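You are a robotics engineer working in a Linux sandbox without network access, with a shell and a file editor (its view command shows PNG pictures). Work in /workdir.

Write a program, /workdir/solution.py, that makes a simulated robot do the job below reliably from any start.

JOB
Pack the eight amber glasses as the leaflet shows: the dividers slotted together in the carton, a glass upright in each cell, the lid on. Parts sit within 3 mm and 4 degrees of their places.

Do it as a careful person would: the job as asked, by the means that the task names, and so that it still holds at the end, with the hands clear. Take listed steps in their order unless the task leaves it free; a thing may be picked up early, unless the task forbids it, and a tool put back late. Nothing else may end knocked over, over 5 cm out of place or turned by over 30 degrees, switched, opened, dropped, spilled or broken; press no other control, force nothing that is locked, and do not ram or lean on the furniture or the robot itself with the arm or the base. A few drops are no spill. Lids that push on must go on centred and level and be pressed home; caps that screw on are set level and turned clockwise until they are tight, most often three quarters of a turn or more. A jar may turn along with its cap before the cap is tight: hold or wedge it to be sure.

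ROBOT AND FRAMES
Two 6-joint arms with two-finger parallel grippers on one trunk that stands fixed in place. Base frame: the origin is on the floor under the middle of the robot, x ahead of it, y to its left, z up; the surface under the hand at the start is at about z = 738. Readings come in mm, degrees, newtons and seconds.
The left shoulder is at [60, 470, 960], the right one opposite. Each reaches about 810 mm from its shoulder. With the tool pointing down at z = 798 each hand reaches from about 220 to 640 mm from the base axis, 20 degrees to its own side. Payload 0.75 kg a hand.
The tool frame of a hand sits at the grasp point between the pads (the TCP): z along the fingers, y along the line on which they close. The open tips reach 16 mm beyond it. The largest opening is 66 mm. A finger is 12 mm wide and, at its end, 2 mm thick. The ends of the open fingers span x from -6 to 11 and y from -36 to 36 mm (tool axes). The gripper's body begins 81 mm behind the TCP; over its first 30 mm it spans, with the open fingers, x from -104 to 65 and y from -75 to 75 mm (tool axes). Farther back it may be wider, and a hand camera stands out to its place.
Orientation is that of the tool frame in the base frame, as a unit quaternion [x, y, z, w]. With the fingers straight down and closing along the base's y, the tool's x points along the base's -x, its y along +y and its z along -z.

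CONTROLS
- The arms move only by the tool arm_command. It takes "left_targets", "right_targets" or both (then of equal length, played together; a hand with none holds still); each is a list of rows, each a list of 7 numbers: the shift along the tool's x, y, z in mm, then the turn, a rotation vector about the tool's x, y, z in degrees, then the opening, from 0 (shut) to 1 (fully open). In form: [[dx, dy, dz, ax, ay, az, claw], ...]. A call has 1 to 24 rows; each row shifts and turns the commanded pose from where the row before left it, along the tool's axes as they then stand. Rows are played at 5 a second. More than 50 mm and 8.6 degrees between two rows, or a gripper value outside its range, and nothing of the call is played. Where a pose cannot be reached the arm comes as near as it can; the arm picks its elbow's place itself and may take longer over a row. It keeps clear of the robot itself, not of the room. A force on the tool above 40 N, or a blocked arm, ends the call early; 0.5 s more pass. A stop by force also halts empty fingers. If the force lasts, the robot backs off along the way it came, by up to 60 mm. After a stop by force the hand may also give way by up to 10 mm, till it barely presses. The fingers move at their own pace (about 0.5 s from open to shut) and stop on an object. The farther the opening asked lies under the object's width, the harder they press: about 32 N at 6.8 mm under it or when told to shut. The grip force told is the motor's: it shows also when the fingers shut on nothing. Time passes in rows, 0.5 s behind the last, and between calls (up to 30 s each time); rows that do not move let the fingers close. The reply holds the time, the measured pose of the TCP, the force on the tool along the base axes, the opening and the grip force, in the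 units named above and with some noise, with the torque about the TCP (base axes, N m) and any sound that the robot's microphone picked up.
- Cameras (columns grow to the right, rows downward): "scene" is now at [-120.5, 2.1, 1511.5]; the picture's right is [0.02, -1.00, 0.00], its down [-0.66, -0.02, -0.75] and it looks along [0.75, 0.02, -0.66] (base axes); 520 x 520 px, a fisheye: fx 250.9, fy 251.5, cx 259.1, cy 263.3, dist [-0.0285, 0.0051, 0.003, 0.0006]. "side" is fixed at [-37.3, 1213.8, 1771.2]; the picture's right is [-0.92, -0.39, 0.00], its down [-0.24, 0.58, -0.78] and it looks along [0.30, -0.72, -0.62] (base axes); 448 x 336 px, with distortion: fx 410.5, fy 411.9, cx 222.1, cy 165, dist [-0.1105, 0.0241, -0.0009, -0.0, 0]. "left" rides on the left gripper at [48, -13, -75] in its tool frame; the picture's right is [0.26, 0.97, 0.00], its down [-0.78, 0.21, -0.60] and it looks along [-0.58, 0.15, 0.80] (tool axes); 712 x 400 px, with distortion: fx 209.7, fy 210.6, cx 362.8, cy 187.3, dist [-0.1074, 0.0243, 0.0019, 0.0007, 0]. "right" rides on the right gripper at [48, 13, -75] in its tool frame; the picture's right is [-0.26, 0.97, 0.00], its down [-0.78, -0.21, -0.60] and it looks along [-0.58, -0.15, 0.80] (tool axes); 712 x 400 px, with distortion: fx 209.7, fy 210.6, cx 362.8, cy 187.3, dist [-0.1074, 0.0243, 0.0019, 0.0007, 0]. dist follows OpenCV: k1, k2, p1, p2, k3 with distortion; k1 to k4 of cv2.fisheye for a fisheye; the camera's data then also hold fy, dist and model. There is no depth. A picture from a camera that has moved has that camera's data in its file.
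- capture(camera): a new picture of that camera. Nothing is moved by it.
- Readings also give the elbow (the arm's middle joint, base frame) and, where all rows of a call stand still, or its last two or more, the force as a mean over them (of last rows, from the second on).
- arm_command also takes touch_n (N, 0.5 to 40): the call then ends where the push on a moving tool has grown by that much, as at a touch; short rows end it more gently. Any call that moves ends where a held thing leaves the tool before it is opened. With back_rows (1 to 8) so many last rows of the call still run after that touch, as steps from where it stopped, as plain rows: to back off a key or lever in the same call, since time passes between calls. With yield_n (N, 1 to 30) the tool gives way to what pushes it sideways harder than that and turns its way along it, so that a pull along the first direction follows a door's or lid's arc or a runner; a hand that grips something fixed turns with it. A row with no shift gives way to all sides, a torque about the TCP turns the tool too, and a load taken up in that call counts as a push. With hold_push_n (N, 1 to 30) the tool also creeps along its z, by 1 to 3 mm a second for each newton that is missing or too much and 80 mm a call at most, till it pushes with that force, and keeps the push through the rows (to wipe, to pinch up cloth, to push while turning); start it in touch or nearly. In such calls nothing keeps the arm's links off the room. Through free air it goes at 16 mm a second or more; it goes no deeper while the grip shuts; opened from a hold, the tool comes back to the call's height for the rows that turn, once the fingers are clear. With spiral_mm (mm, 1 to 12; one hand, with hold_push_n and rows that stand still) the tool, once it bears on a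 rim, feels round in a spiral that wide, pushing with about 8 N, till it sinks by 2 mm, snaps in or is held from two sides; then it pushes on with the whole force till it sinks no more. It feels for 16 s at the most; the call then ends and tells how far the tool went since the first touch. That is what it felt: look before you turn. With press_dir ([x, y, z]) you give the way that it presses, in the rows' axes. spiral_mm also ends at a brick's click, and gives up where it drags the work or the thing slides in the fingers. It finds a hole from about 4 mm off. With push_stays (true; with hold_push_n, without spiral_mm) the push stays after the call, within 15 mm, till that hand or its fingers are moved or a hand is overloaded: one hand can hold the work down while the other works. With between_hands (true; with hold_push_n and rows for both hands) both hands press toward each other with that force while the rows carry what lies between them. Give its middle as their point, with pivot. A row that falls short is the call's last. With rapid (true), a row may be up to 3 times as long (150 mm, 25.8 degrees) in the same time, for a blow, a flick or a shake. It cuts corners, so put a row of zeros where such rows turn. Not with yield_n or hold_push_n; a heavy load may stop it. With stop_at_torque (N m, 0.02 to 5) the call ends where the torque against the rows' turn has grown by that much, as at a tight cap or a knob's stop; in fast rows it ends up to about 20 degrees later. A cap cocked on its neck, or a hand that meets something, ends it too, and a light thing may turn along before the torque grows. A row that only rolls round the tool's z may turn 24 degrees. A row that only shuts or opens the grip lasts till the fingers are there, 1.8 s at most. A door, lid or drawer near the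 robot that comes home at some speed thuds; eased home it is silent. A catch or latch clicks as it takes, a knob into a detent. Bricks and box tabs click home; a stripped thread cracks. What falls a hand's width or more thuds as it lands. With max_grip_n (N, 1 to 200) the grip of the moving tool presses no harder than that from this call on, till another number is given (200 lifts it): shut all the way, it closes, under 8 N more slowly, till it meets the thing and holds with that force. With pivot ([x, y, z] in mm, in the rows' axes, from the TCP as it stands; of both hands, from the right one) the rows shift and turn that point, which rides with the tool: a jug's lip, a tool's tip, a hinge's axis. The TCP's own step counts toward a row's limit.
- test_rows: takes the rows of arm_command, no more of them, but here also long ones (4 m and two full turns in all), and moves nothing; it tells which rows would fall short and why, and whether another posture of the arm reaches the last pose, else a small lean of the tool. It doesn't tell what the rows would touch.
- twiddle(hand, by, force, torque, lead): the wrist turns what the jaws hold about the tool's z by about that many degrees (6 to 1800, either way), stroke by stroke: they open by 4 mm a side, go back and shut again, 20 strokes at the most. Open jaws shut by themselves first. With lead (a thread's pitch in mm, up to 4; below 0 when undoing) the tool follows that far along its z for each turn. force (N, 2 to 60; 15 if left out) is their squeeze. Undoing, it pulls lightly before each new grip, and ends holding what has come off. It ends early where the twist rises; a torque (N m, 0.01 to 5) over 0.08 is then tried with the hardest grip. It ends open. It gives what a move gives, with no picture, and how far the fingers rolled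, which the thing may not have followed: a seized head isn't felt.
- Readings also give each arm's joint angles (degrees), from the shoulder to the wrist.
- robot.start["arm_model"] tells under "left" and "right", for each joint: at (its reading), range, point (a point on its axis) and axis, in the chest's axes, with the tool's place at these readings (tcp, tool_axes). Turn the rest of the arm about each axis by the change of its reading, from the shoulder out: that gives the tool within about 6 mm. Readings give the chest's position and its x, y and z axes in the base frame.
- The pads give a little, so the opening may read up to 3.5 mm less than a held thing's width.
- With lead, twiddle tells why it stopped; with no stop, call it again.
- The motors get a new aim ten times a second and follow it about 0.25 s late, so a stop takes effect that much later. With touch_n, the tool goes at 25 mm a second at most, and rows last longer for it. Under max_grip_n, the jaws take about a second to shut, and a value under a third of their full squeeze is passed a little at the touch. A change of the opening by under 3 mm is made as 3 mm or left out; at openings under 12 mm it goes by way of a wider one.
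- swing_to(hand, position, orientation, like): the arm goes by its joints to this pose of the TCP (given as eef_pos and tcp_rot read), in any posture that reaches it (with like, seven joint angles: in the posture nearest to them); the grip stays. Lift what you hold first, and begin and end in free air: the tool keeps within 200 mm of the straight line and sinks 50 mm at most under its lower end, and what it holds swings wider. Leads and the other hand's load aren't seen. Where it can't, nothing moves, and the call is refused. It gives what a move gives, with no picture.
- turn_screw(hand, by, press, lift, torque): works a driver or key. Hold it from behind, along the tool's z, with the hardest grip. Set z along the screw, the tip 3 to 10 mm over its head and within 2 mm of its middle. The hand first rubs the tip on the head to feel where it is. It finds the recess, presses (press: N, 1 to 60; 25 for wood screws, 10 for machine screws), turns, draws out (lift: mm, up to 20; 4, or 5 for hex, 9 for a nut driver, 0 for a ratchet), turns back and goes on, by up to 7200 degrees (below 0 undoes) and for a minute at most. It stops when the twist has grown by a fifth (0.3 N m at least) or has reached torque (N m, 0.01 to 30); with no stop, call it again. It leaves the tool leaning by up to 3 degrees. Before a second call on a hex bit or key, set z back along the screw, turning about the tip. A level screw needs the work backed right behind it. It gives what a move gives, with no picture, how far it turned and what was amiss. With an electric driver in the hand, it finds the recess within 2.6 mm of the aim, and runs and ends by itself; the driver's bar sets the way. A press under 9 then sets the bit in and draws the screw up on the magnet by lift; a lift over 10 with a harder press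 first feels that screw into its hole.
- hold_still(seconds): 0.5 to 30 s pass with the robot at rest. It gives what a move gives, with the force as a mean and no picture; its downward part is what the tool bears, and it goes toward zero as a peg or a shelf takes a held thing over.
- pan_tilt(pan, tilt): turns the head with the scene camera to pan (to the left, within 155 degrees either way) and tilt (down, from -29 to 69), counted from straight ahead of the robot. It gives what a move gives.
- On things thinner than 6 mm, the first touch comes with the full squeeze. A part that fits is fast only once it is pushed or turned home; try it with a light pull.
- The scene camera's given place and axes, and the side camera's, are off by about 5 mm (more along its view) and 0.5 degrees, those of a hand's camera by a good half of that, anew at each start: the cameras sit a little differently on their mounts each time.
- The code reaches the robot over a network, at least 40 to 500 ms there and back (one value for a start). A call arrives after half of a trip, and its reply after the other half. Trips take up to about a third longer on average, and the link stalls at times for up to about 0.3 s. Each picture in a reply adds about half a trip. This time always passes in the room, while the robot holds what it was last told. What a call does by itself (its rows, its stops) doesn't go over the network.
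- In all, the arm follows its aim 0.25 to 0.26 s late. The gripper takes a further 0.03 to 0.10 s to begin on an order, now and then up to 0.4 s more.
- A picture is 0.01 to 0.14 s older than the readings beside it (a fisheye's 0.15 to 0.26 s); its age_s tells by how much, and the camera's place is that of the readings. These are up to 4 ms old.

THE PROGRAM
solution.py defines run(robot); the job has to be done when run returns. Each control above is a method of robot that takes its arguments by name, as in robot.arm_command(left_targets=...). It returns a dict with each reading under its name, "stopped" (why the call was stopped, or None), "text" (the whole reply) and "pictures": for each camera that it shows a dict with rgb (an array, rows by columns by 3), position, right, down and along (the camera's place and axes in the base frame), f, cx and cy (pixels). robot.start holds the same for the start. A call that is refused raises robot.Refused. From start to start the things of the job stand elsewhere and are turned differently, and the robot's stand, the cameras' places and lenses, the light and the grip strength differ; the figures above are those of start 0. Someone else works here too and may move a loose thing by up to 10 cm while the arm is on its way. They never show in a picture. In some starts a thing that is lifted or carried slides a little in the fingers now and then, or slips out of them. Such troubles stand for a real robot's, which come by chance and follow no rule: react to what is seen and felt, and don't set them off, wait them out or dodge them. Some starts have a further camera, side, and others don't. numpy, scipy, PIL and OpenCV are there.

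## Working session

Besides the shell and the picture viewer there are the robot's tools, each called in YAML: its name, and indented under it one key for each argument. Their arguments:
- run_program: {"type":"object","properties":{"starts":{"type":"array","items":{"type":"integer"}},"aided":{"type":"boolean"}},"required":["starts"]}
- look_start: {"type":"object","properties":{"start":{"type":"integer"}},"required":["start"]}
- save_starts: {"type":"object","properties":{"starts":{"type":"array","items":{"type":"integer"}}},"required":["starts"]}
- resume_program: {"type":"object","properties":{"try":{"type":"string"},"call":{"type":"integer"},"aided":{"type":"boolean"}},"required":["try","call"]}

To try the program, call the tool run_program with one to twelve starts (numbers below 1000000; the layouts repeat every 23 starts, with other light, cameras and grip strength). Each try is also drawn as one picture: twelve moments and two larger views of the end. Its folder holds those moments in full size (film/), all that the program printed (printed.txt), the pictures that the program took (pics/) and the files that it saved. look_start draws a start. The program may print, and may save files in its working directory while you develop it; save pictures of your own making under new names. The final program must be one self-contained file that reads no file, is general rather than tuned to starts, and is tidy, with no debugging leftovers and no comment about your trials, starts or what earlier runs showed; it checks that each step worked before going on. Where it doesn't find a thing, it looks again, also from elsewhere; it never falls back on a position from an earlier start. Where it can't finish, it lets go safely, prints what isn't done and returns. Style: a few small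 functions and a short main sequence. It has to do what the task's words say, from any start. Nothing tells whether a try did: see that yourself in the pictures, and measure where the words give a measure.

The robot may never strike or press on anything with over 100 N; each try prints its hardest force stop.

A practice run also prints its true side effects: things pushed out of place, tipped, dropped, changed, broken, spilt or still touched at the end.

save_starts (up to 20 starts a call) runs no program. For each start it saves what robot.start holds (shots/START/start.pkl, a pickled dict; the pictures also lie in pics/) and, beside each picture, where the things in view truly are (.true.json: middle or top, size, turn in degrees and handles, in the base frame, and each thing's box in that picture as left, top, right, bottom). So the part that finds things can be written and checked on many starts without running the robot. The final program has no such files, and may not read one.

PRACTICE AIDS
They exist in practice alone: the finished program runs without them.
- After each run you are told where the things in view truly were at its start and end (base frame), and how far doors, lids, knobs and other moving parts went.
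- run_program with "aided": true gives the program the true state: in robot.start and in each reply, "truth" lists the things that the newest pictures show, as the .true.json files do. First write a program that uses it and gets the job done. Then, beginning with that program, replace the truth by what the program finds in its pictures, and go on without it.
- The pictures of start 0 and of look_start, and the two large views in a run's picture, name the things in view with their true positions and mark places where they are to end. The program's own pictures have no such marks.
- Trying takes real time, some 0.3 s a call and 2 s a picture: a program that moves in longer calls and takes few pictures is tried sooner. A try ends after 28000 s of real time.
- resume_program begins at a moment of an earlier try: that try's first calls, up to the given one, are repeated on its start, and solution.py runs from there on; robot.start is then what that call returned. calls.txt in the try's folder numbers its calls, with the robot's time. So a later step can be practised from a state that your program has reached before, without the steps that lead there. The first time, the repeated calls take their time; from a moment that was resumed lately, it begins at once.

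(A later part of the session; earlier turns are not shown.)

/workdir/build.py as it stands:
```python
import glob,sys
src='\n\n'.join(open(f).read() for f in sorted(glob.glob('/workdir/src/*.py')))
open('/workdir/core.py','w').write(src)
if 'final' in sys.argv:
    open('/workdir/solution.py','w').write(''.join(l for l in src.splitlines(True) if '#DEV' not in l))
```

```bash
cd /workdir && cat src/a_geometry.py src/b_shapes.py src/c_belief.py
```

```text
"""Packs eight glasses as the leaflet shows: long divider, short dividers, two rows of glasses, lid.

The edges of the known parts are matched in every picture. One Kalman filter keeps the places of
the parts together with the errors of the arms and cameras, so each look also calibrates the robot.
Lengths are in mm, angles in radians, poses are 4 x 4 matrices.
"""
import itertools

import cv2
import numpy as np
from scipy.linalg import block_diag, eigh
from scipy.ndimage import gaussian_filter1d, maximum_filter
from scipy.spatial import ConvexHull
from scipy.spatial.transform import Rotation

# ---------------------------------------------------------------- geometry

DEG = np.pi / 180
DOWN = np.diag([-1.0, 1.0, -1.0])
norm = np.linalg.norm


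def rot(vector):
    return cv2.Rodrigues(np.array(vector, float))[0]


def rot_y(angle):
    return rot([0, angle, 0])


def rot_z(angle):
    return rot([0, 0, angle])


def rotvec(R):
    return Rotation.from_matrix(R).as_rotvec()


def pose(place=(0, 0, 0), R=None):
    T = np.eye(4)
    T[:3, 3] = place
    if R is not None:
        T[:3, :3] = R
    return T


def flat(x, y, yaw=0.0, z=0.0):
    return pose([x, y, z], rot_z(yaw))


def inv(T):
    return pose(-T[:3, 3] @ T[:3, :3], T[:3, :3].T)


def apply(T, points):
    return np.asarray(points) @ T[:3, :3].T + T[:3, 3]


def twist(six):
    return pose(six[:3], rot(six[3:]))


def untwist(T):
    return np.r_[T[:3, 3], rotvec(T[:3, :3])]


def raised(T, height):
    return pose([0, 0, height]) @ T


def wrap(angle, period=2 * np.pi):
    return (angle + period / 2) % period - period / 2


def bearing(vector):
    return np.arctan2(vector[1], vector[0])


def lean(T):
    return np.arccos(np.clip(T[2, 2], -1, 1))


def spread(shift, degrees):
    """Standard deviations of a pose along and about its own axes."""
    return np.r_[np.ones(3) * shift, np.ones(3) * degrees * DEG]
# ---------------------------------------------------------------- shapes

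BACK, TOP, WALL, AMBER, ROBOT = range(5)        # what a line of sight can end on
FLOOR, RIM, LEDGE = 4.5, 59.8, 26.7             # heights in the carton
GLASS_HEIGHT, GLASS_FOOT, GLASS_RIM = 80.0, 17.0, 21.0
DIVIDER_HEIGHT, PITCH = 52.0, 60.0
LID_HEIGHT, HANDLE_TOP = 63.5, 88.8


def corners(a, b, z, x=0, y=0):
    return [(x + a, y + b, z), (x - a, y + b, z), (x - a, y - b, z), (x + a, y - b, z)]


def box(a, b, low, high, x=0, y=0):
    return corners(a, b, low, x, y) + corners(a, b, high, x, y)


def loop(points):
    return list(zip(points, points[1:] + points[:1]))


def box_lines(a, b, low, high):
    under, over = corners(a, b, low), corners(a, b, high)
    return loop(under) + loop(over) + list(zip(under, over))


def plate(profile, half):
    return [(x, y, z) for y in (half, -half) for x, z in profile]


def plate_lines(profile, half):
    points, n = plate(profile, half), len(profile)
    return loop(points[:n]) + loop(points[n:]) + list(zip(points[:n], points[n:]))


def circle(radius, z, angles):
    return np.c_[radius * np.cos(angles), radius * np.sin(angles), np.full(len(angles), z)]


def along(lines, step):
    """Points and directions at even steps along line segments."""
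    points, directions = [np.zeros((0, 3))], [np.zeros((0, 3))]
    for a, b in np.array(lines, float):
        n = max(1, round(norm(b - a) / step))
        points.append(a + np.outer((np.arange(n) + 0.5) / n, b - a))
        directions.append(np.tile((b - a) / norm(b - a), (n, 1)))
    return np.vstack(points), np.vstack(directions)


class Shape:
    """A union of convex solids, and the edges of it that show in a picture."""

    def __init__(self, solids, lines=(), tones=None, step=3.0):
        self.solids = [np.array(solid, float) for solid in solids]
        self.planes = [np.unique(ConvexHull(s).equations.round(4), axis=0) for s in self.solids]
        self.tones = tones or [WALL] * len(solids)
        self.step = step
        self.points, self.directions = along(lines, step)
        self.vertices = np.vstack(self.solids)
        self.middle = (self.vertices.min(0) + self.vertices.max(0)) / 2
        self.radius = norm(self.vertices - self.middle, axis=1).max()

    def edges(self, eye):
        return self.points, self.directions

    def distance(self, points):
        return np.min([(points @ p[:, :3].T + p[:, 3]).max(-1) for p in self.planes], axis=0)

    def cast(self, eye, rays):
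        """For each solid: how far along each ray it is met, the normal there, and its tone."""
        for planes, tone in zip(self.planes, self.tones):
            rate = rays @ planes[:, :3].T + 1e-9
            t = -(planes[:, :3] @ eye + planes[:, 3] + 0.15) / rate
            enter = np.where(rate < 0, t, -np.inf)
            first, last = enter.max(1), np.where(rate > 0, t, np.inf).min(1)
            yield np.where((first < last) & (first > 0), first, np.inf), planes[enter.argmax(1), :3], tone


class Tumbler(Shape):
    """A glass: its outline depends on where it is seen from."""

    def __init__(self):
        angles = np.arange(12) * 30 * DEG
        rings = circle(GLASS_FOOT, 0, angles), circle(GLASS_RIM, GLASS_HEIGHT, angles)
        super().__init__([np.vstack(rings)], list(zip(*rings)), [AMBER], step=2.0)

    def edges(self, eye):
        angles = np.arange(60) * 6 * DEG
        radius = GLASS_FOOT + (GLASS_RIM - GLASS_FOOT) * eye[2] / GLASS_HEIGHT
        half = np.arccos(min(1.0, radius / (norm(eye[:2]) + 1e-6)))
        near = np.abs(wrap(angles - bearing(eye))) < half
        ring = np.where(near[:, None], circle(GLASS_FOOT, 0, angles), circle(GLASS_RIM, GLASS_HEIGHT, angles))
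        sides = bearing(eye) + np.array([-half, half] if half else [])
        points, directions = along(list(zip(circle(GLASS_FOOT, 0, sides),
                                            circle(GLASS_RIM, GLASS_HEIGHT, sides))), self.step)
        return np.vstack([ring, points]), np.vstack([circle(1, 0, angles + 90 * DEG), directions])


def carton_shape():
    inner, neck, band, bevel = (119.3, 59.1), (122.6, 62.2), (127.5, 67.3), 57.4
    solids = [box(*band, 0, FLOOR)]
    for rings in ([(inner, 0), (inner, RIM), (neck, bevel), (neck, 0)],
                  [(inner, 0), (inner, LEDGE), (band, LEDGE), (band, 0)]):
        sides = zip(*[loop(corners(*size, z)) for size, z in rings])
        solids += [np.reshape(side, (-1, 3)) for side in sides]
    return Shape(solids, box_lines(*band, 0, LEDGE) + box_lines(*neck, LEDGE, bevel)
                 + loop(corners(*inner, RIM)) + loop(corners(*inner, FLOOR)))


def divider_shape(half, slots, open_up):
    def level(depth):
        return DIVIDER_HEIGHT - depth if open_up else depth

    mouth, bevel, root, back = (level(depth) for depth in (0, 4, 26.5, DIVIDER_HEIGHT))
    tabs, left = [], [(-half, root), (-half, mouth)]
    for x in slots:
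        tabs.append(left + [(x - 5.5, mouth), (x - 2.6, bevel), (x - 2.6, root)])
        left = [(x + 2.6, root), (x + 2.6, bevel), (x + 5.5, mouth)]
    tabs.append(left + [(half, mouth), (half, root)])
    spine = [(half, back), (-half, back)]
    solids = tabs + [spine + [(-half, root), (half, root)]]
    return Shape([plate(s, 2.05) for s in solids], plate_lines(sum(tabs, []) + spine, 2.05), step=2.0)


def lid_shape():
    bar = box(32, 8.6, HANDLE_TOP - 8, HANDLE_TOP)
    legs = [plate([(32 * s, HANDLE_TOP), (28 * s, HANDLE_TOP - 8), (38 * s, LID_HEIGHT), (47 * s, LID_HEIGHT)], 8.6)
            for s in (1, -1)]
    return Shape([box(127.5, 67.2, 0, LID_HEIGHT), bar, *legs],
                 box_lines(127.5, 67.2, 0, LID_HEIGHT) + loop(corners(28, 8.6, HANDLE_TOP))[::2],
                 [WALL, BACK, BACK, BACK])


def finger_shape(side):
    tip = [(5, 0.4, 15.9), (-4.6, 0.3, 15.7), (5, 2, 15.9), (-4.6, 2, 15.7)]
    knee = [(16.6, 5.4, -39), (16.5, 23.7, -36.6), (-21, 23.7, -36.6), (-25.5, 7.3, -51)]
    heel = [(x, y, z) for x, z in ((24, -46), (23, -56), (-26, -58)) for y in (7, 26)]
    solids = [tip + knee, knee + heel, box(20, 11, -85, -58, -3, 19)]
    lines = np.array([(tip[0], tip[1]), (tip[1], knee[3]), (tip[2], knee[1])])
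    return Shape([np.array(s) * [1, side, 1] for s in solids], lines * [1, side, 1], [ROBOT] * 3, step=1.0)


def robot_shape(*solids):
    return Shape(solids, tones=[ROBOT] * len(solids))


CARTON, LID, GLASS = carton_shape(), lid_shape(), Tumbler()
LONG, SHORT = divider_shape(117.15, (-PITCH, 0, PITCH), True), divider_shape(57.3, (0,), False)
BLOCK = Shape([box(40, 64, 0, 22)], box_lines(40, 64, 0, 22))
# ---------------------------------------------------------------- what is known


class Belief:
    """Mean and covariance of the small corrections to all frames."""

    def __init__(self):
        self.x, self.P, self.frames = np.zeros(0), np.zeros((0, 0)), []

    def add(self, frame, sigma):
        self.frames.append(frame)
        self.x = np.r_[self.x, np.zeros(len(sigma))]
        self.P = block_diag(self.P, np.diag(np.square(sigma)))
        return np.arange(len(self.x) - len(sigma), len(self.x))

    def relation(self, a, b):
        """The pose of frame b in frame a, and its derivative by the corrections, in b's axes."""
        seen = b.seen_from(a)
        back, slope = inv(seen), np.zeros((6, len(self.x)))
        for frame in set(a.chain()) ^ set(b.chain()):
            for i in frame.index:
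                self.x[i] += 1e-3
                slope[:, i] = untwist(back @ b.seen_from(a)) / 1e-3
                self.x[i] -= 1e-3
        return seen, slope

    def fuse(self, a, b, measured, information):
        """Takes in a measurement of the pose of b in a."""
        before = self.x.copy()
        for _ in range(2):
            seen, G = self.relation(a, b)
            gain = self.P @ G.T @ np.linalg.solve(np.eye(6) + information @ G @ self.P @ G.T, information)
            self.x = before + gain @ (untwist(inv(seen) @ measured) + G @ (self.x - before))
        self.P = self.P - gain @ G @ self.P
        self.P = (self.P + self.P.T) / 2


class Frame:
    """A part, link or camera: a pose on its parent, known to within a spread."""

    def __init__(self, belief, parent, anchor, sigma=(), shape=None):
        self.belief, self.parent, self.anchor, self.shape = belief, parent, anchor, shape
        self.index = belief.add(self, sigma)

    def local(self):
        return self.anchor @ twist(self.belief.x[self.index]) if len(self.index) else self.anchor

    def pose(self):
        return self.parent.pose() @ self.local() if self.parent else self.local()

    def seen_from(self, other):
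        return inv(other.pose()) @ self.pose()

    def chain(self):
        return [self] + (self.parent.chain() if self.parent else [])

    def loosen(self, sigma, keep=1.0):
        """Allows for a move of this size that nobody saw."""
        i, belief = self.index, self.belief
        belief.x[i] *= keep
        belief.P[i] *= keep
        belief.P[:, i] *= keep
        belief.P[i, i] += np.square(sigma)

    def attach(self, parent, sigma, anchor=None):
        self.anchor = self.seen_from(parent) if anchor is None else anchor
        self.parent = parent
        self.loosen(sigma, keep=0.0)
```

```bash
cd /workdir && cat src/d_view.py src/e_arm.py; cat t1.py; cat mont.py
```

```text
# ---------------------------------------------------------------- pictures


def warmth(rgb):
    """High on card and amber glass, about zero on the table."""
    return (rgb[..., 0] - rgb[..., 2]) / (rgb.sum(-1) + 20)


def ramp(value, low, high):
    return np.clip((value - low) / (high - low), 0, 1)


def agreement(tone, other, colour, other_colour):
    """How well the colours beside an edge suit the surfaces that should be there."""
    tone, other = tone[:, None], other[:, None]
    warm = (tone != BACK) & (tone != ROBOT)
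    warmer = ramp(warmth(colour) - warmth(other_colour), 0.0, 0.05)
    brighter = colour.sum(-1) > other_colour.sum(-1)
    fit = np.where(warm, ramp(warmth(colour), 0.03, np.where(tone == AMBER, 0.08, 0.12)), 1.0)
    fit *= np.where(warm & (other == BACK), warmer * (1 - 0.6 * ramp(warmth(other_colour), 0.1, 0.2)), 1.0)
    fit *= np.where((tone == TOP) & (other == WALL) & ~brighter, 0.35, 1.0)
    return fit * ~((tone == ROBOT) & brighter)


def climb(A, offsets, weights, share, start, widths, tries):
    """The most likely pose, in units of its spread, given the edges found beside each model point."""
    Z = start + np.random.default_rng(0).normal(size=(tries, 6)) * (np.arange(tries) > 0)[:, None]
    outer = (A[:, :, None] * A[:, None, :]).reshape(-1, 36)
    for width in widths:
        for _ in range(3):
            miss = offsets - ((Z - start) @ A.T)[..., None]
            hit = weights * np.exp(-0.5 * (miss / width) ** 2)
            miss = np.take_along_axis(miss, hit.argmax(2)[..., None], 2)[..., 0]
            hit = hit.max(2)
            W = share * hit / (hit + 0.15) / width ** 2
            H = (W @ outer).reshape(-1, 6, 6) + np.eye(6)
            Z = Z + np.linalg.solve(H, ((W * miss) @ A - Z)[..., None])[..., 0]
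        best = np.argsort(0.5 * (Z ** 2).sum(1) - hit @ share)[:max(1, len(Z) // 3)]
        Z = Z[best]
    return Z[0], hit[best[0]], H[best[0]] - np.eye(6)


class View:
    """One picture, and the matching of known shapes in it."""

    def __init__(self, picture, camera):
        self.lens, self.camera, self.belief = picture, camera, camera.belief
        self.image = picture["rgb"].astype(np.float32)

    def project(self, points):
        lens, k = self.lens, self.lens["dist"]
        depth = np.maximum(points[..., 2], 1e-3)
        x, y = points[..., 0] / depth, points[..., 1] / depth
        r2 = x * x + y * y + 1e-12
        if lens["model"] == "fisheye":
            angle = np.arctan(np.sqrt(r2))
            scale = angle * np.polyval([*k[::-1], 1], angle ** 2) / np.sqrt(r2)
            u, v = x * scale, y * scale
        else:
            scale = np.polyval([k[4], k[1], k[0], 1], r2)
            u = x * scale + 2 * k[2] * x * y + k[3] * (r2 + 2 * x * x)
            v = y * scale + 2 * k[3] * x * y + k[2] * (r2 + 2 * y * y)
        return np.stack([lens["f"] * u + lens["cx"], lens["fy"] * v + lens["cy"]], -1)

    def colours(self, pixels):
        return cv2.remap(self.image, pixels.astype(np.float32), None, cv2.INTER_LINEAR,
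                         borderMode=cv2.BORDER_REPLICATE)

    def scene(self):
        return {frame: frame.seen_from(self.camera) for frame in self.belief.frames if frame.shape}

    def cast(self, scene, rays):
        """How far along each ray the first known surface lies, and its tone."""
        up = self.camera.pose()[2, :3]
        depth, tones = np.full(len(rays), np.inf), np.full(len(rays), BACK)
        units = rays / norm(rays, axis=1)[:, None]
        for frame, T in scene.items():
            middle = apply(T, frame.shape.middle)
            near = np.flatnonzero(middle @ middle - (units @ middle) ** 2 < frame.shape.radius ** 2)
            for t, normals, tone in frame.shape.cast(inv(T)[:3, 3], rays[near] @ T[:3, :3]) if len(near) else ():
                first = t < depth[near]
                depth[near[first]] = t[first]
                tones[near[first]] = np.where((tone == WALL) & (normals[first] @ (up @ T[:3, :3]) > 0.5), TOP, tone)
        return depth, tones

    def outline(self, scene, thing, spacing):
        """Visible edge points: pixel, normal, its derivative by the pose, length, tones on both sides."""
        T = scene[thing]
        local, directions = thing.shape.edges(inv(T)[:3, 3])
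        points = apply(T, local)
        pixels = self.project(points)
        slope = np.stack([self.project(points + 0.1 * axis) - pixels for axis in np.eye(3)], 2) / 0.1
        tangents = np.einsum("nij,nj->ni", slope, directions @ T[:3, :3].T)
        lengths = norm(tangents, axis=1) + 1e-9
        normals = tangents[:, ::-1] * [1, -1] / lengths[:, None]
        inside = (points[:, 2] > norm(points[:, :2], axis=1) / 2.0) & np.all(
            (pixels > 4) & (pixels < np.array(self.image.shape[1::-1]) - 5), axis=1)
        lengths = lengths * thing.shape.step * inside
        keep = np.diff(np.cumsum(lengths) // spacing, prepend=0) > 0
        local, points, pixels, slope, normals = (a[keep] for a in (local, points, pixels, slope, normals))
        aside = np.einsum("nij,nj->ni", np.linalg.pinv(slope), normals)
        depth, tones = self.cast(scene, np.vstack([points + aside * px for px in (0, -1.2, 1.2, -5, 5)]))
        tones = tones.reshape(5, -1)
        seen = depth[:len(points)] > 1
        if ROBOT not in thing.shape.tones:
            seen &= np.all(tones != ROBOT, axis=0)
        push = np.einsum("ni,nij->nj", normals, slope) @ T[:3, :3]
        return [a[seen] for a in (pixels, normals, np.c_[push, np.cross(local, push)],
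                                  np.maximum(lengths[keep], spacing), tones[1], tones[2])]

    def crossings(self, pixels, normals, before, after, reach):
        """The clearest edges within reach along each normal: their offsets and weights."""
        steps = np.arange(-reach - 4, reach + 4.1, 0.5)
        line = pixels[:, None] + steps[:, None] * normals[:, None]
        colours = np.mean([self.colours(line + i * normals[:, None, ::-1] * [-1, 1]) for i in range(-2, 3)], 0)
        change = 2 * norm(gaussian_filter1d(colours, 1.4, axis=1, order=1), axis=2)
        low, high = np.roll(colours, 3, 1), np.roll(colours, -3, 1)
        left, right = np.roll(change, 1, 1), np.roll(change, -1, 1)
        weights = ((change > left) & (change >= right) & (np.abs(steps) <= reach)) * change ** 2 / (change ** 2 + 30)
        weights *= agreement(before, after, low, high) * agreement(after, before, high, low)
        offsets = steps + 0.25 * (left - right) / np.minimum(left + right - 2 * change, -1e-6)
        best = np.argsort(-weights, 1)[:, :3 + reach // 8]
        return np.take_along_axis(offsets, best, 1), np.take_along_axis(weights, best, 1)

    def match(self, thing):
        """Fits a thing's edges. Gives the share of them that was found, its pose and the information."""
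        expected, G = self.belief.relation(self.camera, thing)
        L = np.linalg.cholesky(G @ self.belief.P @ G.T + np.diag(spread(0.15, 0.05) ** 2))
        scene, z = self.scene(), np.zeros(6)
        for stage, spacing in enumerate((5, 3, 3)):
            scene[thing] = expected @ twist(L @ z)
            pixels, normals, J, lengths, before, after = self.outline(scene, thing, spacing)
            if len(pixels) < 6:
                return 0.0, expected, np.zeros((6, 6))
            doubt = np.percentile(norm(J @ L, axis=1), 80)
            reach = int(np.clip(doubt * (3, 0.6, 0)[stage] + 4, 4, 60))
            widths = np.geomspace(max(1.3, reach / 5), max(0.9, reach / 20), 4 - stage)
            share = lengths / 3 * np.where(before == after, 0.3, 1.0)
            offsets, weights = self.crossings(pixels, normals, before, after, reach)
            z, hit, H = climb(J @ L, offsets, weights, share, z, widths, 1 if stage == 2 else 2 * reach)
        shift = J[:, :3] / norm(J[:, :3], axis=1)[:, None]
        mean, ballast = hit @ share / share.sum(), 0.04 * share.sum() * np.eye(3)
        support = eigh((shift.T * share * hit) @ shift + mean * ballast, (shift.T * share) @ shift + ballast)[0][0]
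        H = H + 1e-3 * np.eye(6)
        measured = expected @ twist(L @ (z + np.linalg.solve(H + 0.5 * np.eye(6), z)))
        noise = L @ np.linalg.inv(H) @ L.T * (1 + share.sum() / 60) + np.diag(spread(0.1, 0.03) ** 2)
        self.trace = pixels, hit  #DEV
        return support, measured, np.linalg.inv(noise)

    def find(self, thing, needed=0.4):
        """Updates the belief from a thing's edges; false if it isn't about where it should be."""
        support, measured, information = self.match(thing)
        if support >= needed:
            self.belief.fuse(self.camera, thing, measured, information)
        return support >= needed
# ---------------------------------------------------------------- arms

UPPER_ARM, FOREARM, HAND = np.array([59.55, 0, 300.0]), 300.0, 199.8
FULL_OPENING = 66.0
LOWEST = np.array([-100, -80, 28, -150, 16, -165]) * DEG     # the joints' working range
HIGHEST = np.array([100, 66, 168, 150, 118, 165]) * DEG


class Trouble(Exception):
    """A step did not go as planned."""


def forward(q):
    """Poses of the upper arm, the forearm and the tool, from the shoulder."""
    upper = rot_z(q[0]) @ rot_y(q[1])
    fore = upper @ rot_y(q[2])
    tool = fore @ rot_z(q[3]) @ rot_y(q[4]) @ rot_z(q[5])
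    elbow = upper @ UPPER_ARM
    return pose(R=upper), pose(elbow, fore), pose(elbow + FOREARM * fore[:, 2] + HAND * tool[:, 2], tool)


def backward(T):
    """Joint angles for a tool pose; the elbow comes out straight where it is too far."""
    wrist = T[:3, 3] - HAND * T[:3, 2]
    upper, crook = norm(UPPER_ARM), np.arctan2(UPPER_ARM[0], UPPER_ARM[2])
    bend = np.arccos(np.clip((wrist @ wrist - upper ** 2 - FOREARM ** 2) / (2 * upper * FOREARM), -1, 1))
    shoulder = (np.arctan2(norm(wrist[:2]), wrist[2]) - crook
                - np.arctan2(FOREARM * np.sin(bend), upper + FOREARM * np.cos(bend)))
    M = (rot_z(bearing(wrist)) @ rot_y(shoulder + bend + crook)).T @ T[:3, :3]
    return np.array([bearing(wrist), shoulder, bend + crook,
                     bearing(M[:, 2]), lean(M), np.arctan2(M[2, 1], -M[2, 0])])


def camera_pose(picture):
    axes = np.array([picture["right"], picture["down"], picture["along"]]).T
    return pose(picture["position"], rot(rotvec(axes)))


class Joints(Frame):
    """The tool on its shoulder. Its corrections are the joints' offsets and their sag."""

    def __init__(self, belief, shoulder):
        super().__init__(belief, shoulder, None, np.array([0.8, 1.2, 1.2, 2.5, 2.5, 2.5, 0.5, 0.5, 0.5]) * DEG)
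        self.read = np.zeros(6)

    def error(self, q):
        x = self.belief.x[self.index]
        upper, fore, hand = np.sin([q[1] + 0.2, q[1] + q[2], q[1] + q[2] + q[4] * np.cos(q[3])])
        return x[:6] + [0, x[6] * (upper + 0.6 * fore), x[7] * fore, 0, x[8] * hand, 0]

    def local(self):
        return forward(self.read + self.error(self.read))[2]


class Friction:
    """How far each joint's command has to lead it: a bias, and a dead band on the side it moves to."""

    def __init__(self):
        self.terms = np.array([[0, 0.3, 0.2, 0, 0, 0], [0.15, 0.85, 0.4, 0.15, 0.2, 0.2]]).T * DEG
        self.P = np.array([np.diag([0.3, s]) ** 2 for s in (0.04, 0.15, 0.1, 0.04, 0.05, 0.05)]) * DEG ** 2
        self.way = np.zeros(6)

    def lead(self, step):
        self.way = np.where(np.abs(step) > 0.03 * DEG, np.sign(step), self.way)
        self.P[:, 0, 0] += 0.02 * DEG * np.abs(step).max()
        return self.terms[:, 0] + self.terms[:, 1] * self.way

    def learn(self, shortfall):
        self.P += np.diag([0.08, 0.01]) ** 2 * DEG ** 2
        h = np.c_[np.ones(6), self.way]
        Ph = np.einsum("nij,nj->ni", self.P, h)
        gain = Ph / ((Ph * h).sum(1) + (0.1 * DEG) ** 2)[:, None]
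        self.terms += gain * shortfall[:, None]
        self.P -= gain[:, :, None] * Ph[:, None, :]


class Arm:
    """One arm with its gripper and camera. Goals are true tool poses in the base frame."""

    def __init__(self, robot, belief, side):
        self.robot, self.side, self.sign = robot, side, 1 if side == "right" else -1
        self.shoulder = np.add(robot.start["chest position"], robot.start["arm_model"][side]["point"][1])
        self.base = Frame(belief, None, pose(self.shoulder), spread(1.0, 0.2))
        self.joints = Joints(belief, self.base)
        flange = Frame(belief, self.joints, pose(), spread(1.5, 0.4))
        self.tool = Frame(belief, flange, pose(), spread(0.4, 0.1), robot_shape(
            box(22, 75, -105, -81), box(25, 25, -215, -105), box(45, 36, -150, -104, -60),
            box(13, 12, -100, -77, 53, 13 * self.sign)))
        self.links = [Frame(belief, self.base, pose(), shape=robot_shape(solid))
                      for solid in (box(55, 35, 0, 325, 30), box(28, 35, -25, 325))]
        self.fingers = [Frame(belief, self.tool, pose(), shape=finger_shape(s)) for s in (1, -1)]
        self.friction, self.opening, self.load = Friction(), FULL_OPENING, None
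        self.note(robot.start)
        self.command, self.aim = self.reading, self.joints.read
        mount = inv(self.reading) @ camera_pose(robot.start["pictures"][side])
        self.camera = Frame(belief, self.tool, mount, spread([2.5, 2.5, 4.5], 0.35))

    def note(self, reply):
        """Takes in the readings, refining the rounded joint angles by the tool's pose."""
        self.reply, self.width = reply, reply[self.side + "_width"]
        self.reading = pose(reply[self.side + "_eef_pos"],
                            Rotation.from_quat(reply[self.side + "_tcp_rot"]).as_matrix())
        q = np.delete(reply[self.side + "_joint angles"], 2) * DEG * [self.sign, 1, 1, self.sign, 1, self.sign]
        tool = forward(q)[2]
        turn = rot(rotvec(self.reading[:3, :3] @ tool[:3, :3].T) / 2)
        self.joints.read = backward(pose(self.reading[:3, 3] - self.shoulder, turn @ tool[:3, :3]))
        for link, T in zip(self.links, forward(q)):
            link.anchor = T
        for finger, s in zip(self.fingers, (1, -1)):
            finger.anchor = pose([0, s * self.width / 2, 0])

    def angles(self, goal):
        q = backward(inv(self.base.pose()) @ goal @ inv(self.tool.parent.local() @ self.tool.local()))
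        return q - self.joints.error(q - self.joints.error(q))

    def margin(self, goal):
        """The angle by which the joints stay within their working range at a goal."""
        q = backward(pose(-self.shoulder) @ goal)
        return np.minimum(q - LOWEST, HIGHEST - q).min()

    def between(self, a, b, step):
        """Poses on a straight line. The turn about the upright goes the way that the wrist allows."""
        ends = []
        for T in (a, b):
            R, out = T[:3, :3] @ DOWN, bearing(T[:3, 3] - self.shoulder)
            yaw = out + wrap(np.arctan2(R[1, 0] - R[0, 1], R[0, 0] + R[1, 1]) - out)
            ends.append(np.r_[T[:3, 3], yaw, rotvec(rot_z(-yaw) @ R)])
        change = ends[1] - ends[0]
        n = int(max(norm(change[:3]) / step, (abs(change[3]) + norm(change[4:])) / (7 * DEG))) + 1
        return [pose(v[:3], rot_z(v[3]) @ rot(v[4:])) for v in np.linspace(*ends, n + 1)[1:]]

    def play(self, commands, **options):
        for first in range(0, len(commands), 24):
            rows = []
            for T in commands[first:first + 24]:
                step = untwist(inv(self.command) @ T)
                rows.append([*step[:3].tolist(), *(step[3:] / DEG).tolist(), float(self.opening / FULL_OPENING)])
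                self.command = T
            self.note(self.robot.arm_command(**{self.side + "_targets": rows}, **options))
            if self.reply["stopped"] or "out of reach" in self.reply["text"]:
                self.command, self.aim, self.friction = self.reading, self.joints.read, Friction()
                raise Trouble(f"the {self.side} arm was stopped: {self.reply['stopped'] or 'out of reach'}")

    def move(self, *goals, step=35.0, free=True):
        """Goes through the goals in straight lines; free means that it ends touching nothing."""
        start = self.tool.pose()
        path = [T for a, b in zip((start,) + goals, goals) for T in self.between(a, b, step)]
        commands, last = [], self.joints.read
        for T in path:
            self.aim = self.angles(T)
            commands.append(pose(self.shoulder) @ forward(self.aim + self.friction.lead(self.aim - last))[2])
            last = self.aim
        gone = untwist(inv(start) @ goals[-1])
        keep = np.exp(-norm(gone[:3]) / 400 - norm(gone[3:]))
        self.tool.loosen(spread(0.5, 0.12) * np.sqrt(1 - keep ** 2), keep)
        self.play(commands + commands[-1:])
        if free:
            self.friction.learn(self.aim - self.joints.read)

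    def settle(self, goal, point=(0, 0, 0), within=0.6):
        """Corrects until a point that rides with the tool is over its place."""
        for _ in range(6):
            miss = apply(self.tool.pose(), point) - apply(goal, point)
            if norm(miss * [1, 1, 0.4]) < within:
                break
            self.move(goal, step=10)

    def grip(self, opening, **options):
        self.opening = opening
        self.play([self.command] * 3, **options)

    def look(self):
        return View(self.robot.capture(camera=self.side)["pictures"][self.side], self.camera)
from core import *
import pickle,time
from mont import mont
np.set_printoptions(precision=2,suppress=True,linewidth=200)
class R: pass
def draw(v,tr,s=2):
    im=cv2.resize(v.lens['rgb'][...,::-1],None,fx=s,fy=s,interpolation=cv2.INTER_CUBIC)
    for px,h in tr:
        for p,k in zip(px,h): cv2.circle(im,tuple(((p+.5)*s).astype(int)),1,(0,255,0) if k>.25 else (255,0,255),-1)
    return im
if __name__=='__main__':
  for side in('left','right'):
    X=[];S=[];ims=[]
    for s in range(26):
        r=R();r.start=pickle.load(open(f'shots/{s}/start.pkl','rb'));b=Belief();a=Arm(r,b,side)
        v=View(r.start['pictures'][side],a.camera);tr=[]
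        for f in a.fingers[::-a.sign]:
            S.append(v.match(f)[0]);v.find(f);tr.append(v.trace)
        X.append(untwist(a.camera.local()@inv(a.camera.anchor))*[1,1,1,57,57,57]);ims.append(draw(v,tr)[200:720,380:1150])
    print(np.mean(X,0),np.std(X,0),np.array(S))
  mont(ims[:2],'v/a.png',2)
import cv2,numpy as np,sys
def mont(fs,out,cols=2,scale=1,rot=True):
    ims=[]
    for f in fs:
        im=cv2.imread(f) if isinstance(f,str) else f
        if rot and im.shape[1]==712: im=cv2.rotate(im,cv2.ROTATE_180)
        if scale!=1: im=cv2.resize(im,None,fx=scale,fy=scale,interpolation=cv2.INTER_CUBIC if scale>1 else cv2.INTER_AREA)
        im=im.copy()
        if isinstance(f,str): cv2.putText(im,f.split('/')[-1],(5,15),0,0.5,(0,255,0),1)
        ims.append(im)
    h=max(i.shape[0] for i in ims);w=max(i.shape[1] for i in ims)
    ims=[np.pad(i,((0,h-i.shape[0]),(0,w-i.shape[1]),(0,0))) for i in ims]
    while len(ims)%cols: ims.append(np.zeros_like(ims[0]))
    cv2.imwrite(out,np.vstack([np.hstack(ims[i:i+cols]) for i in range(0,len(ims),cols)]))
if __name__=='__main__':
    mont(sys.argv[3:],'v/a.png',int(sys.argv[1]),float(sys.argv[2]))
```

View /workdir/start0/pics/000_scene.png

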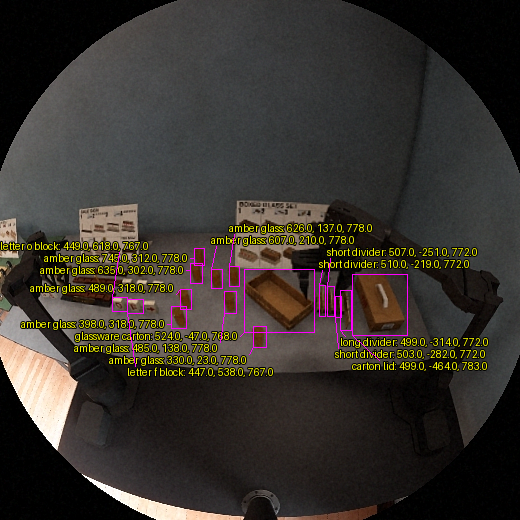

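```bash
cd /workdir && cat kin.py; cat solution.py; ls shots/0 shots/0/pics; python3 - <<'E'
import json,glob
for s in range(23):
    T={}
    for f in glob.glob(f'shots/{s}/**/*.true.json',recursive=True):
        d=json.load(open(f))
        L=d if isinstance(d,list) else d.get('things',d)
        for t in L:
            T[(t['name'],tuple(t.get('centre',[])))]=t
    c=[t for t in T.values() if t['name']=='glassware carton'][0]
    l=[t for t in T.values() if t['name']=='carton lid'][0]
    d=[t for t in T.values() if t['name']=='long divider'][0]
    g=[t['centre'][:2] for t in T.values() if t['name']=='amber glass']
    print(s,'C',c['centre'][:2],c['yaw'],'L',l['centre'][:2],l['yaw'],'D',d['centre'][:2],d['yaw'],'G',str(g).replace(' ',''))
E
```

```text
import numpy as np, cv2, pickle
from scipy.spatial.transform import Rotation as Ro
np.set_printoptions(precision=2,suppress=True,linewidth=200)
DOWN=np.diag([-1.,1,-1])
def rot(v): return cv2.Rodrigues(np.array(v,float))[0]
def rvec(R): return Ro.from_matrix(R).as_rotvec()
def rz(a): c,s=np.cos(a),np.sin(a); return np.array([[c,-s,0],[s,c,0],[0,0,1.]])
def ry(a): c,s=np.cos(a),np.sin(a); return np.array([[c,0,s],[0,1.,0],[-s,0,c]])
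def pose(R=np.eye(3),p=(0,0,0)):
    T=np.eye(4);T[:3,:3]=R;T[:3,3]=p;return T
def inv(T): return pose(T[:3,:3].T,-T[:3,:3].T@T[:3,3])
def ori(yaw=0,pitch=0,roll=0):
    return rz(np.radians(yaw))@ry(-np.radians(pitch))@DOWN@rz(np.radians(roll))
IDX=[0,1,3,4,5,6]
SH={'left':np.array([60,470,960.]),'right':np.array([60,-470,960.])}
UP=np.array([59.55,0,300]);FORE=300.;HAND=199.8
RNG=np.radians([[-175,175],[-104,70],[2,178],[-175,175],[-105,126],[-175,175]])
def fk(side,q,full=False):
    a,b,c,d,e,f=q;R0=rz(a);R2=R0@ry(b+c);R3=R2@rz(d);R4=R3@ry(e)
    S=SH[side];E=S+R0@ry(b)@UP;W=E+R2[:,2]*FORE
    T=pose(R4@rz(f),W+R4[:,2]*HAND)
    if full: return T,np.array([S,S,E,W,W,W]),np.array([[0,0,1],R0[:,1],R0[:,1],R2[:,2],R3[:,1],R4[:,2]])
    return T
def ik(side,T):
    w=T[:3,3]-HAND*T[:3,2]-SH[side];a=np.arctan2(w[1],w[0]);r=np.hypot(w[0],w[1]);D=np.linalg.norm(w);U=np.linalg.norm(UP);o=np.arctan2(UP[0],UP[2])
    cc=(D*D-U*U-FORE**2)/(2*U*FORE)
    if cc>1: return None
    k=np.arccos(cc);b=np.arctan2(r,w[2])-np.arctan2(FORE*np.sin(k),U+FORE*np.cos(k))-o;c=k+o
    M=(rz(a)@ry(b+c)).T@T[:3,:3]
    return np.array([a,b,c,np.arctan2(M[1,2],M[0,2]),np.arccos(np.clip(M[2,2],-1,1)),np.arctan2(M[2,1],-M[2,0])])
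def read(d,side): return pose(Ro.from_quat(d[side+'_tcp_rot']).as_matrix(),d[side+'_eef_pos'])
def joints(d,side): return np.radians(d[side+'_joint angles'])[IDX]*([1]*6 if side=='right' else [-1,1,1,-1,1,-1])
def campose(p): return pose(Ro.from_matrix(np.array([p['right'],p['down'],p['along']]).T).as_matrix(),p['position'])
LOG=[]
class Arm:
    def __init__(s,robot,side):
        s.r=robot;s.side=side;s.last=robot.start
        s.T=read(s.last,side);s.claw=1
    def go(s,G,step=40,extra=0,quiet=False,**kw):
        q=ik(s.side,G)
        if q is None or q[2]<np.radians(20): print('UNREACH',G[:3,3]);return
        rv=rvec(s.T[:3,:3].T@G[:3,:3]);dp=G[:3,3]-s.T[:3,3]
        n=int(max(1,np.ceil(np.linalg.norm(dp)/step),np.ceil(np.degrees(np.linalg.norm(rv))/8)))
        rows=[];Rc=s.T[:3,:3]
        for i in range(n):
            rows.append([*(Rc.T@dp/n),*np.degrees(rv/n),s.claw]);Rc=Rc@rot(rv/n)
        rows+=[[0]*6+[s.claw]]*extra
        for i in range(0,len(rows),24):
            s.last=s.r.arm_command(**{s.side+'_targets':[[float(x) for x in r] for r in rows[i:i+24]]},**kw)
        s.T=G;M=read(s.last,s.side)
        odd=[l for l in s.last['text'].split('\n') if not l.startswith(('t:','left_','right_','chest','head','right joints','left joints'))]
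        if not quiet or odd: print(s.side[0],s.last['t'],G[:3,3],'err',(M[:3,3]-G[:3,3]).round(1),'dq',np.degrees(joints(s.last,s.side)-q),s.last[s.side+'_ft_force'],s.last[s.side+'_width'],odd or '')
        LOG.append(dict(kind='move',side=s.side,cmd=G,rep={k:v for k,v in s.last.items() if k!='pictures'}))
        return True
    def cap(s,cam=None):
        c=s.r.capture(camera=cam or s.side)
        LOG.append(dict(kind='pic',side=cam or s.side,pic=c['pictures'][cam or s.side],truth=c.get('truth'),rep={k:v for k,v in s.last.items() if k!='pictures'}))
import sys; sys.path.insert(0,'/workdir')
from kin import *
def run(robot):
    LOG.clear()
    a=Arm(robot,'right');Arm(robot,'left').go(pose(ori(0),[330,400,1020]),quiet=True);LOG.clear()
    G=pose(ori(30,10),[420,-120,900]);a.go(G,quiet=True);q=ik('right',G)
    for i in range(4): a.go(G,quiet=True,extra=3)
    for d in [-.1]*32+[0]*3+[.1]*32+[0]*3+[3,0,0,-3,0,0,1.5,0,0,.5,.5,.5,-2,-.5,-.5,-.5]:
        q=q+np.radians(d)*np.array([1,1,-1,1,1,1]);a.go(fk('right',q),quiet=True)
    rng=np.random.default_rng(0)
    for i in range(60):
        p=[rng.uniform(300,560),rng.uniform(-400,-50),rng.uniform(880,960)]
        a.go(pose(ori(rng.uniform(0,50),rng.uniform(0,35),rng.uniform(-40,40)),p),quiet=True,extra=4)
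    pickle.dump(LOG,open('log.pkl','wb'))
shots/0:
pics
start.pkl

shots/0/pics:
000_left.json
000_left.png
000_left.true.json
000_right.json
000_right.png
000_right.true.json
000_scene.json
000_scene.png
000_scene.true.json
000_side.json
000_side.png
000_side.true.json
0 C [524.0, -47.0] 43.0 L [499.0, -464.0] -178.0 D [499.0, -314.0] -7.0 G [[485.0,138.0],[330.0,23.0],[607.0,210.0],[745.0,312.0],[626.0,137.0],[489.0,318.0],[398.0,318.0],[635.0,302.0]]
1 C [423.0, -112.0] 30.0 L [687.0, -497.0] -2.0 D [614.0, -373.0] -2.0 G [[647.0,-51.0],[643.0,296.0],[615.0,123.0],[466.0,239.0],[394.0,149.0],[447.0,77.0],[616.0,-148.0],[579.0,234.0]]
2 C [382.0, -92.0] -3.0 L [553.0, -520.0] -48.0 D [498.0, -323.0] -2.0 G [[604.0,301.0],[619.0,-76.0],[364.0,395.0],[363.0,252.0],[650.0,215.0],[545.0,68.0],[287.0,88.0],[521.0,257.0]]
3 C [500.0, -50.0] -96.0 L [539.0, -564.0] -82.0 D [502.0, -376.0] -3.0 G [[614.0,-43.0],[540.0,186.0],[663.0,25.0],[664.0,142.0],[673.0,-170.0],[424.0,369.0],[372.0,-109.0],[566.0,293.0]]
4 C [494.0, 40.0] -84.0 L [606.0, -359.0] 32.0 D [526.0, -219.0] 7.0 G [[314.0,296.0],[491.0,232.0],[615.0,430.0],[624.0,172.0],[292.0,45.0],[343.0,449.0],[605.0,334.0],[615.0,65.0]]
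5 C [553.0, -176.0] 8.0 L [521.0, -595.0] 37.0 D [538.0, -429.0] -1.0 G [[422.0,1.0],[317.0,33.0],[425.0,197.0],[552.0,46.0],[568.0,152.0],[654.0,190.0],[644.0,47.0],[728.0,244.0]]
6 C [483.0, -11.0] -90.0 L [529.0, -468.0] -153.0 D [471.0, -288.0] -2.0 G [[339.0,-54.0],[706.0,318.0],[322.0,263.0],[454.0,160.0],[575.0,191.0],[678.0,126.0],[607.0,-36.0],[386.0,335.0]]
7 C [380.0, -138.0] 101.0 L [476.0, -450.0] 9.0 D [603.0, -229.0] 33.0 G [[512.0,309.0],[493.0,157.0],[535.0,235.0],[275.0,217.0],[577.0,164.0],[442.0,61.0],[675.0,250.0],[559.0,-8.0]]
8 C [473.0, 14.0] 1.0 L [576.0, -407.0] 174.0 D [546.0, -257.0] 1.0 G [[335.0,381.0],[358.0,251.0],[458.0,170.0],[647.0,126.0],[640.0,310.0],[582.0,228.0],[519.0,316.0],[555.0,167.0]]
9 C [581.0, -108.0] -168.0 L [468.0, -527.0] 52.0 D [547.0, -328.0] 2.0 G [[425.0,359.0],[504.0,123.0],[722.0,292.0],[552.0,26.0],[565.0,281.0],[627.0,194.0],[645.0,105.0],[324.0,71.0]]
10 C [431.0, -88.0] -8.0 L [619.0, -503.0] -158.0 D [525.0, -335.0] 4.0 G [[638.0,45.0],[567.0,139.0],[467.0,160.0],[493.0,84.0],[583.0,239.0],[655.0,166.0],[644.0,-95.0],[406.0,313.0]]
11 C [425.0, -46.0] 103.0 L [487.0, -571.0] -76.0 D [577.0, -366.0] -3.0 G [[575.0,-194.0],[455.0,175.0],[332.0,297.0],[531.0,133.0],[612.0,299.0],[291.0,170.0],[603.0,-44.0],[533.0,214.0]]
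12 C [508.0, -178.0] -174.0 L [530.0, -575.0] 162.0 D [449.0, -429.0] 6.0 G [[566.0,193.0],[345.0,300.0],[508.0,284.0],[714.0,161.0],[490.0,113.0],[296.0,12.0],[442.0,215.0],[368.0,-60.0]]
13 C [492.0, 13.0] -91.0 L [527.0, -467.0] 66.0 D [435.0, -274.0] 14.0 G [[652.0,-151.0],[612.0,55.0],[375.0,334.0],[335.0,60.0],[434.0,210.0],[584.0,342.0],[486.0,440.0],[292.0,217.0]]
14 C [463.0, 36.0] 91.0 L [628.0, -368.0] -12.0 D [633.0, -241.0] 3.0 G [[441.0,261.0],[378.0,421.0],[455.0,376.0],[326.0,95.0],[329.0,196.0],[604.0,221.0],[589.0,351.0],[605.0,145.0]]
15 C [530.0, -105.0] 6.0 L [545.0, -524.0] -163.0 D [611.0, -363.0] -8.0 G [[323.0,-64.0],[574.0,101.0],[451.0,93.0],[478.0,10.0],[458.0,218.0],[596.0,232.0],[303.0,37.0],[357.0,275.0]]
16 C [426.0, 14.0] 8.0 L [469.0, -457.0] 5.0 D [612.0, -297.0] 9.0 G [[714.0,-122.0],[453.0,321.0],[325.0,174.0],[526.0,295.0],[629.0,194.0],[651.0,336.0],[609.0,-89.0],[320.0,304.0]]
17 C [507.0, 3.0] -3.0 L [539.0, -432.0] -34.0 D [510.0, -258.0] 2.0 G [[657.0,388.0],[594.0,124.0],[297.0,295.0],[440.0,140.0],[684.0,211.0],[507.0,242.0],[530.0,169.0],[340.0,171.0]]
18 C [407.0, -84.0] -163.0 L [599.0, -496.0] 174.0 D [535.0, -315.0] -4.0 G [[456.0,187.0],[547.0,234.0],[730.0,305.0],[689.0,-73.0],[650.0,307.0],[516.0,390.0],[349.0,296.0],[584.0,91.0]]
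19 C [489.0, -92.0] -170.0 L [667.0, -522.0] 28.0 D [479.0, -329.0] -13.0 G [[755.0,299.0],[454.0,145.0],[380.0,99.0],[391.0,242.0],[618.0,241.0],[311.0,252.0],[534.0,236.0],[529.0,109.0]]
20 C [486.0, -33.0] -85.0 L [628.0, -493.0] 26.0 D [585.0, -304.0] -12.0 G [[610.0,19.0],[418.0,267.0],[551.0,168.0],[610.0,244.0],[328.0,46.0],[636.0,385.0],[629.0,-80.0],[303.0,137.0]]
21 C [427.0, -26.0] -24.0 L [610.0, -477.0] 175.0 D [612.0, -320.0] 18.0 G [[434.0,318.0],[661.0,196.0],[623.0,271.0],[394.0,162.0],[658.0,351.0],[612.0,84.0],[636.0,-114.0],[301.0,174.0]]
22 C [544.0, -146.0] 88.0 L [566.0, -569.0] -8.0 D [574.0, -449.0] 1.0 G [[570.0,41.0],[352.0,40.0],[699.0,107.0],[487.0,54.0],[610.0,236.0],[474.0,190.0],[315.0,-139.0],[680.0,-194.0]]
```

```bash
cd /workdir && export OPENBLAS_NUM_THREADS=1 && sed -i 's/\[\[0, 0.3, 0.2, 0, 0, 0\]/[[0, -0.3, -0.2, 0, 0, 0]/' src/e_arm.py && python3 build.py && python3 t1.py && python3 - <<'E'
import pickle,numpy as np,cv2
from mont import mont
# mean image of fingers over starts
out=[]
for side in('left','right'):
    ims=[pickle.load(open(f'shots/{s}/start.pkl','rb'))['pictures'][side] for s in range(26)]
    print([ (round(p['f']),round(p['cx']),round(p['cy'])) for p in ims[:8]])
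E
```

```text
[-2.92  0.56 -3.78  0.29 -1.08  0.17] [2.83 1.62 3.53 0.24 0.23 0.35] [0.86 0.73 0.82 0.73 0.82 0.67 0.9  0.43 0.91 0.7  0.93 0.7  0.9  0.75 0.89 0.72 0.8  0.69 0.9  0.73 0.9  0.54 0.94 0.74 0.9  0.77 0.94 0.73 0.93 0.73 0.9  0.7  0.9  0.71 0.9  0.69 0.89 0.37 0.93
 0.72 0.9  0.49 0.88 0.54 0.92 0.72 0.92 0.51 0.9  0.37 0.84 0.74]
[-2.19  0.69 -4.92 -0.25 -1.18 -0.24] [2.24 1.72 2.84 0.13 0.12 0.19] [0.9  0.73 0.94 0.68 0.88 0.79 0.9  0.71 0.91 0.78 0.91 0.75 0.89 0.77 0.87 0.78 0.87 0.79 0.9  0.76 0.9  0.77 0.89 0.76 0.81 0.56 0.87 0.77 0.89 0.77 0.95 0.74 0.9  0.77 0.85 0.76 0.77 0.78 0.88
 0.74 0.92 0.79 0.94 0.77 0.9  0.74 0.93 0.71 0.92 0.74 0.82 0.84]
[(210, 363, 187), (210, 363, 187), (210, 363, 187), (210, 363, 187), (210, 363, 187), (210, 363, 187), (210, 363, 187), (210, 363, 187)]
[(210, 363, 187), (210, 363, 187), (210, 363, 187), (210, 363, 187), (210, 363, 187), (210, 363, 187), (210, 363, 187), (210, 363, 187)]
```

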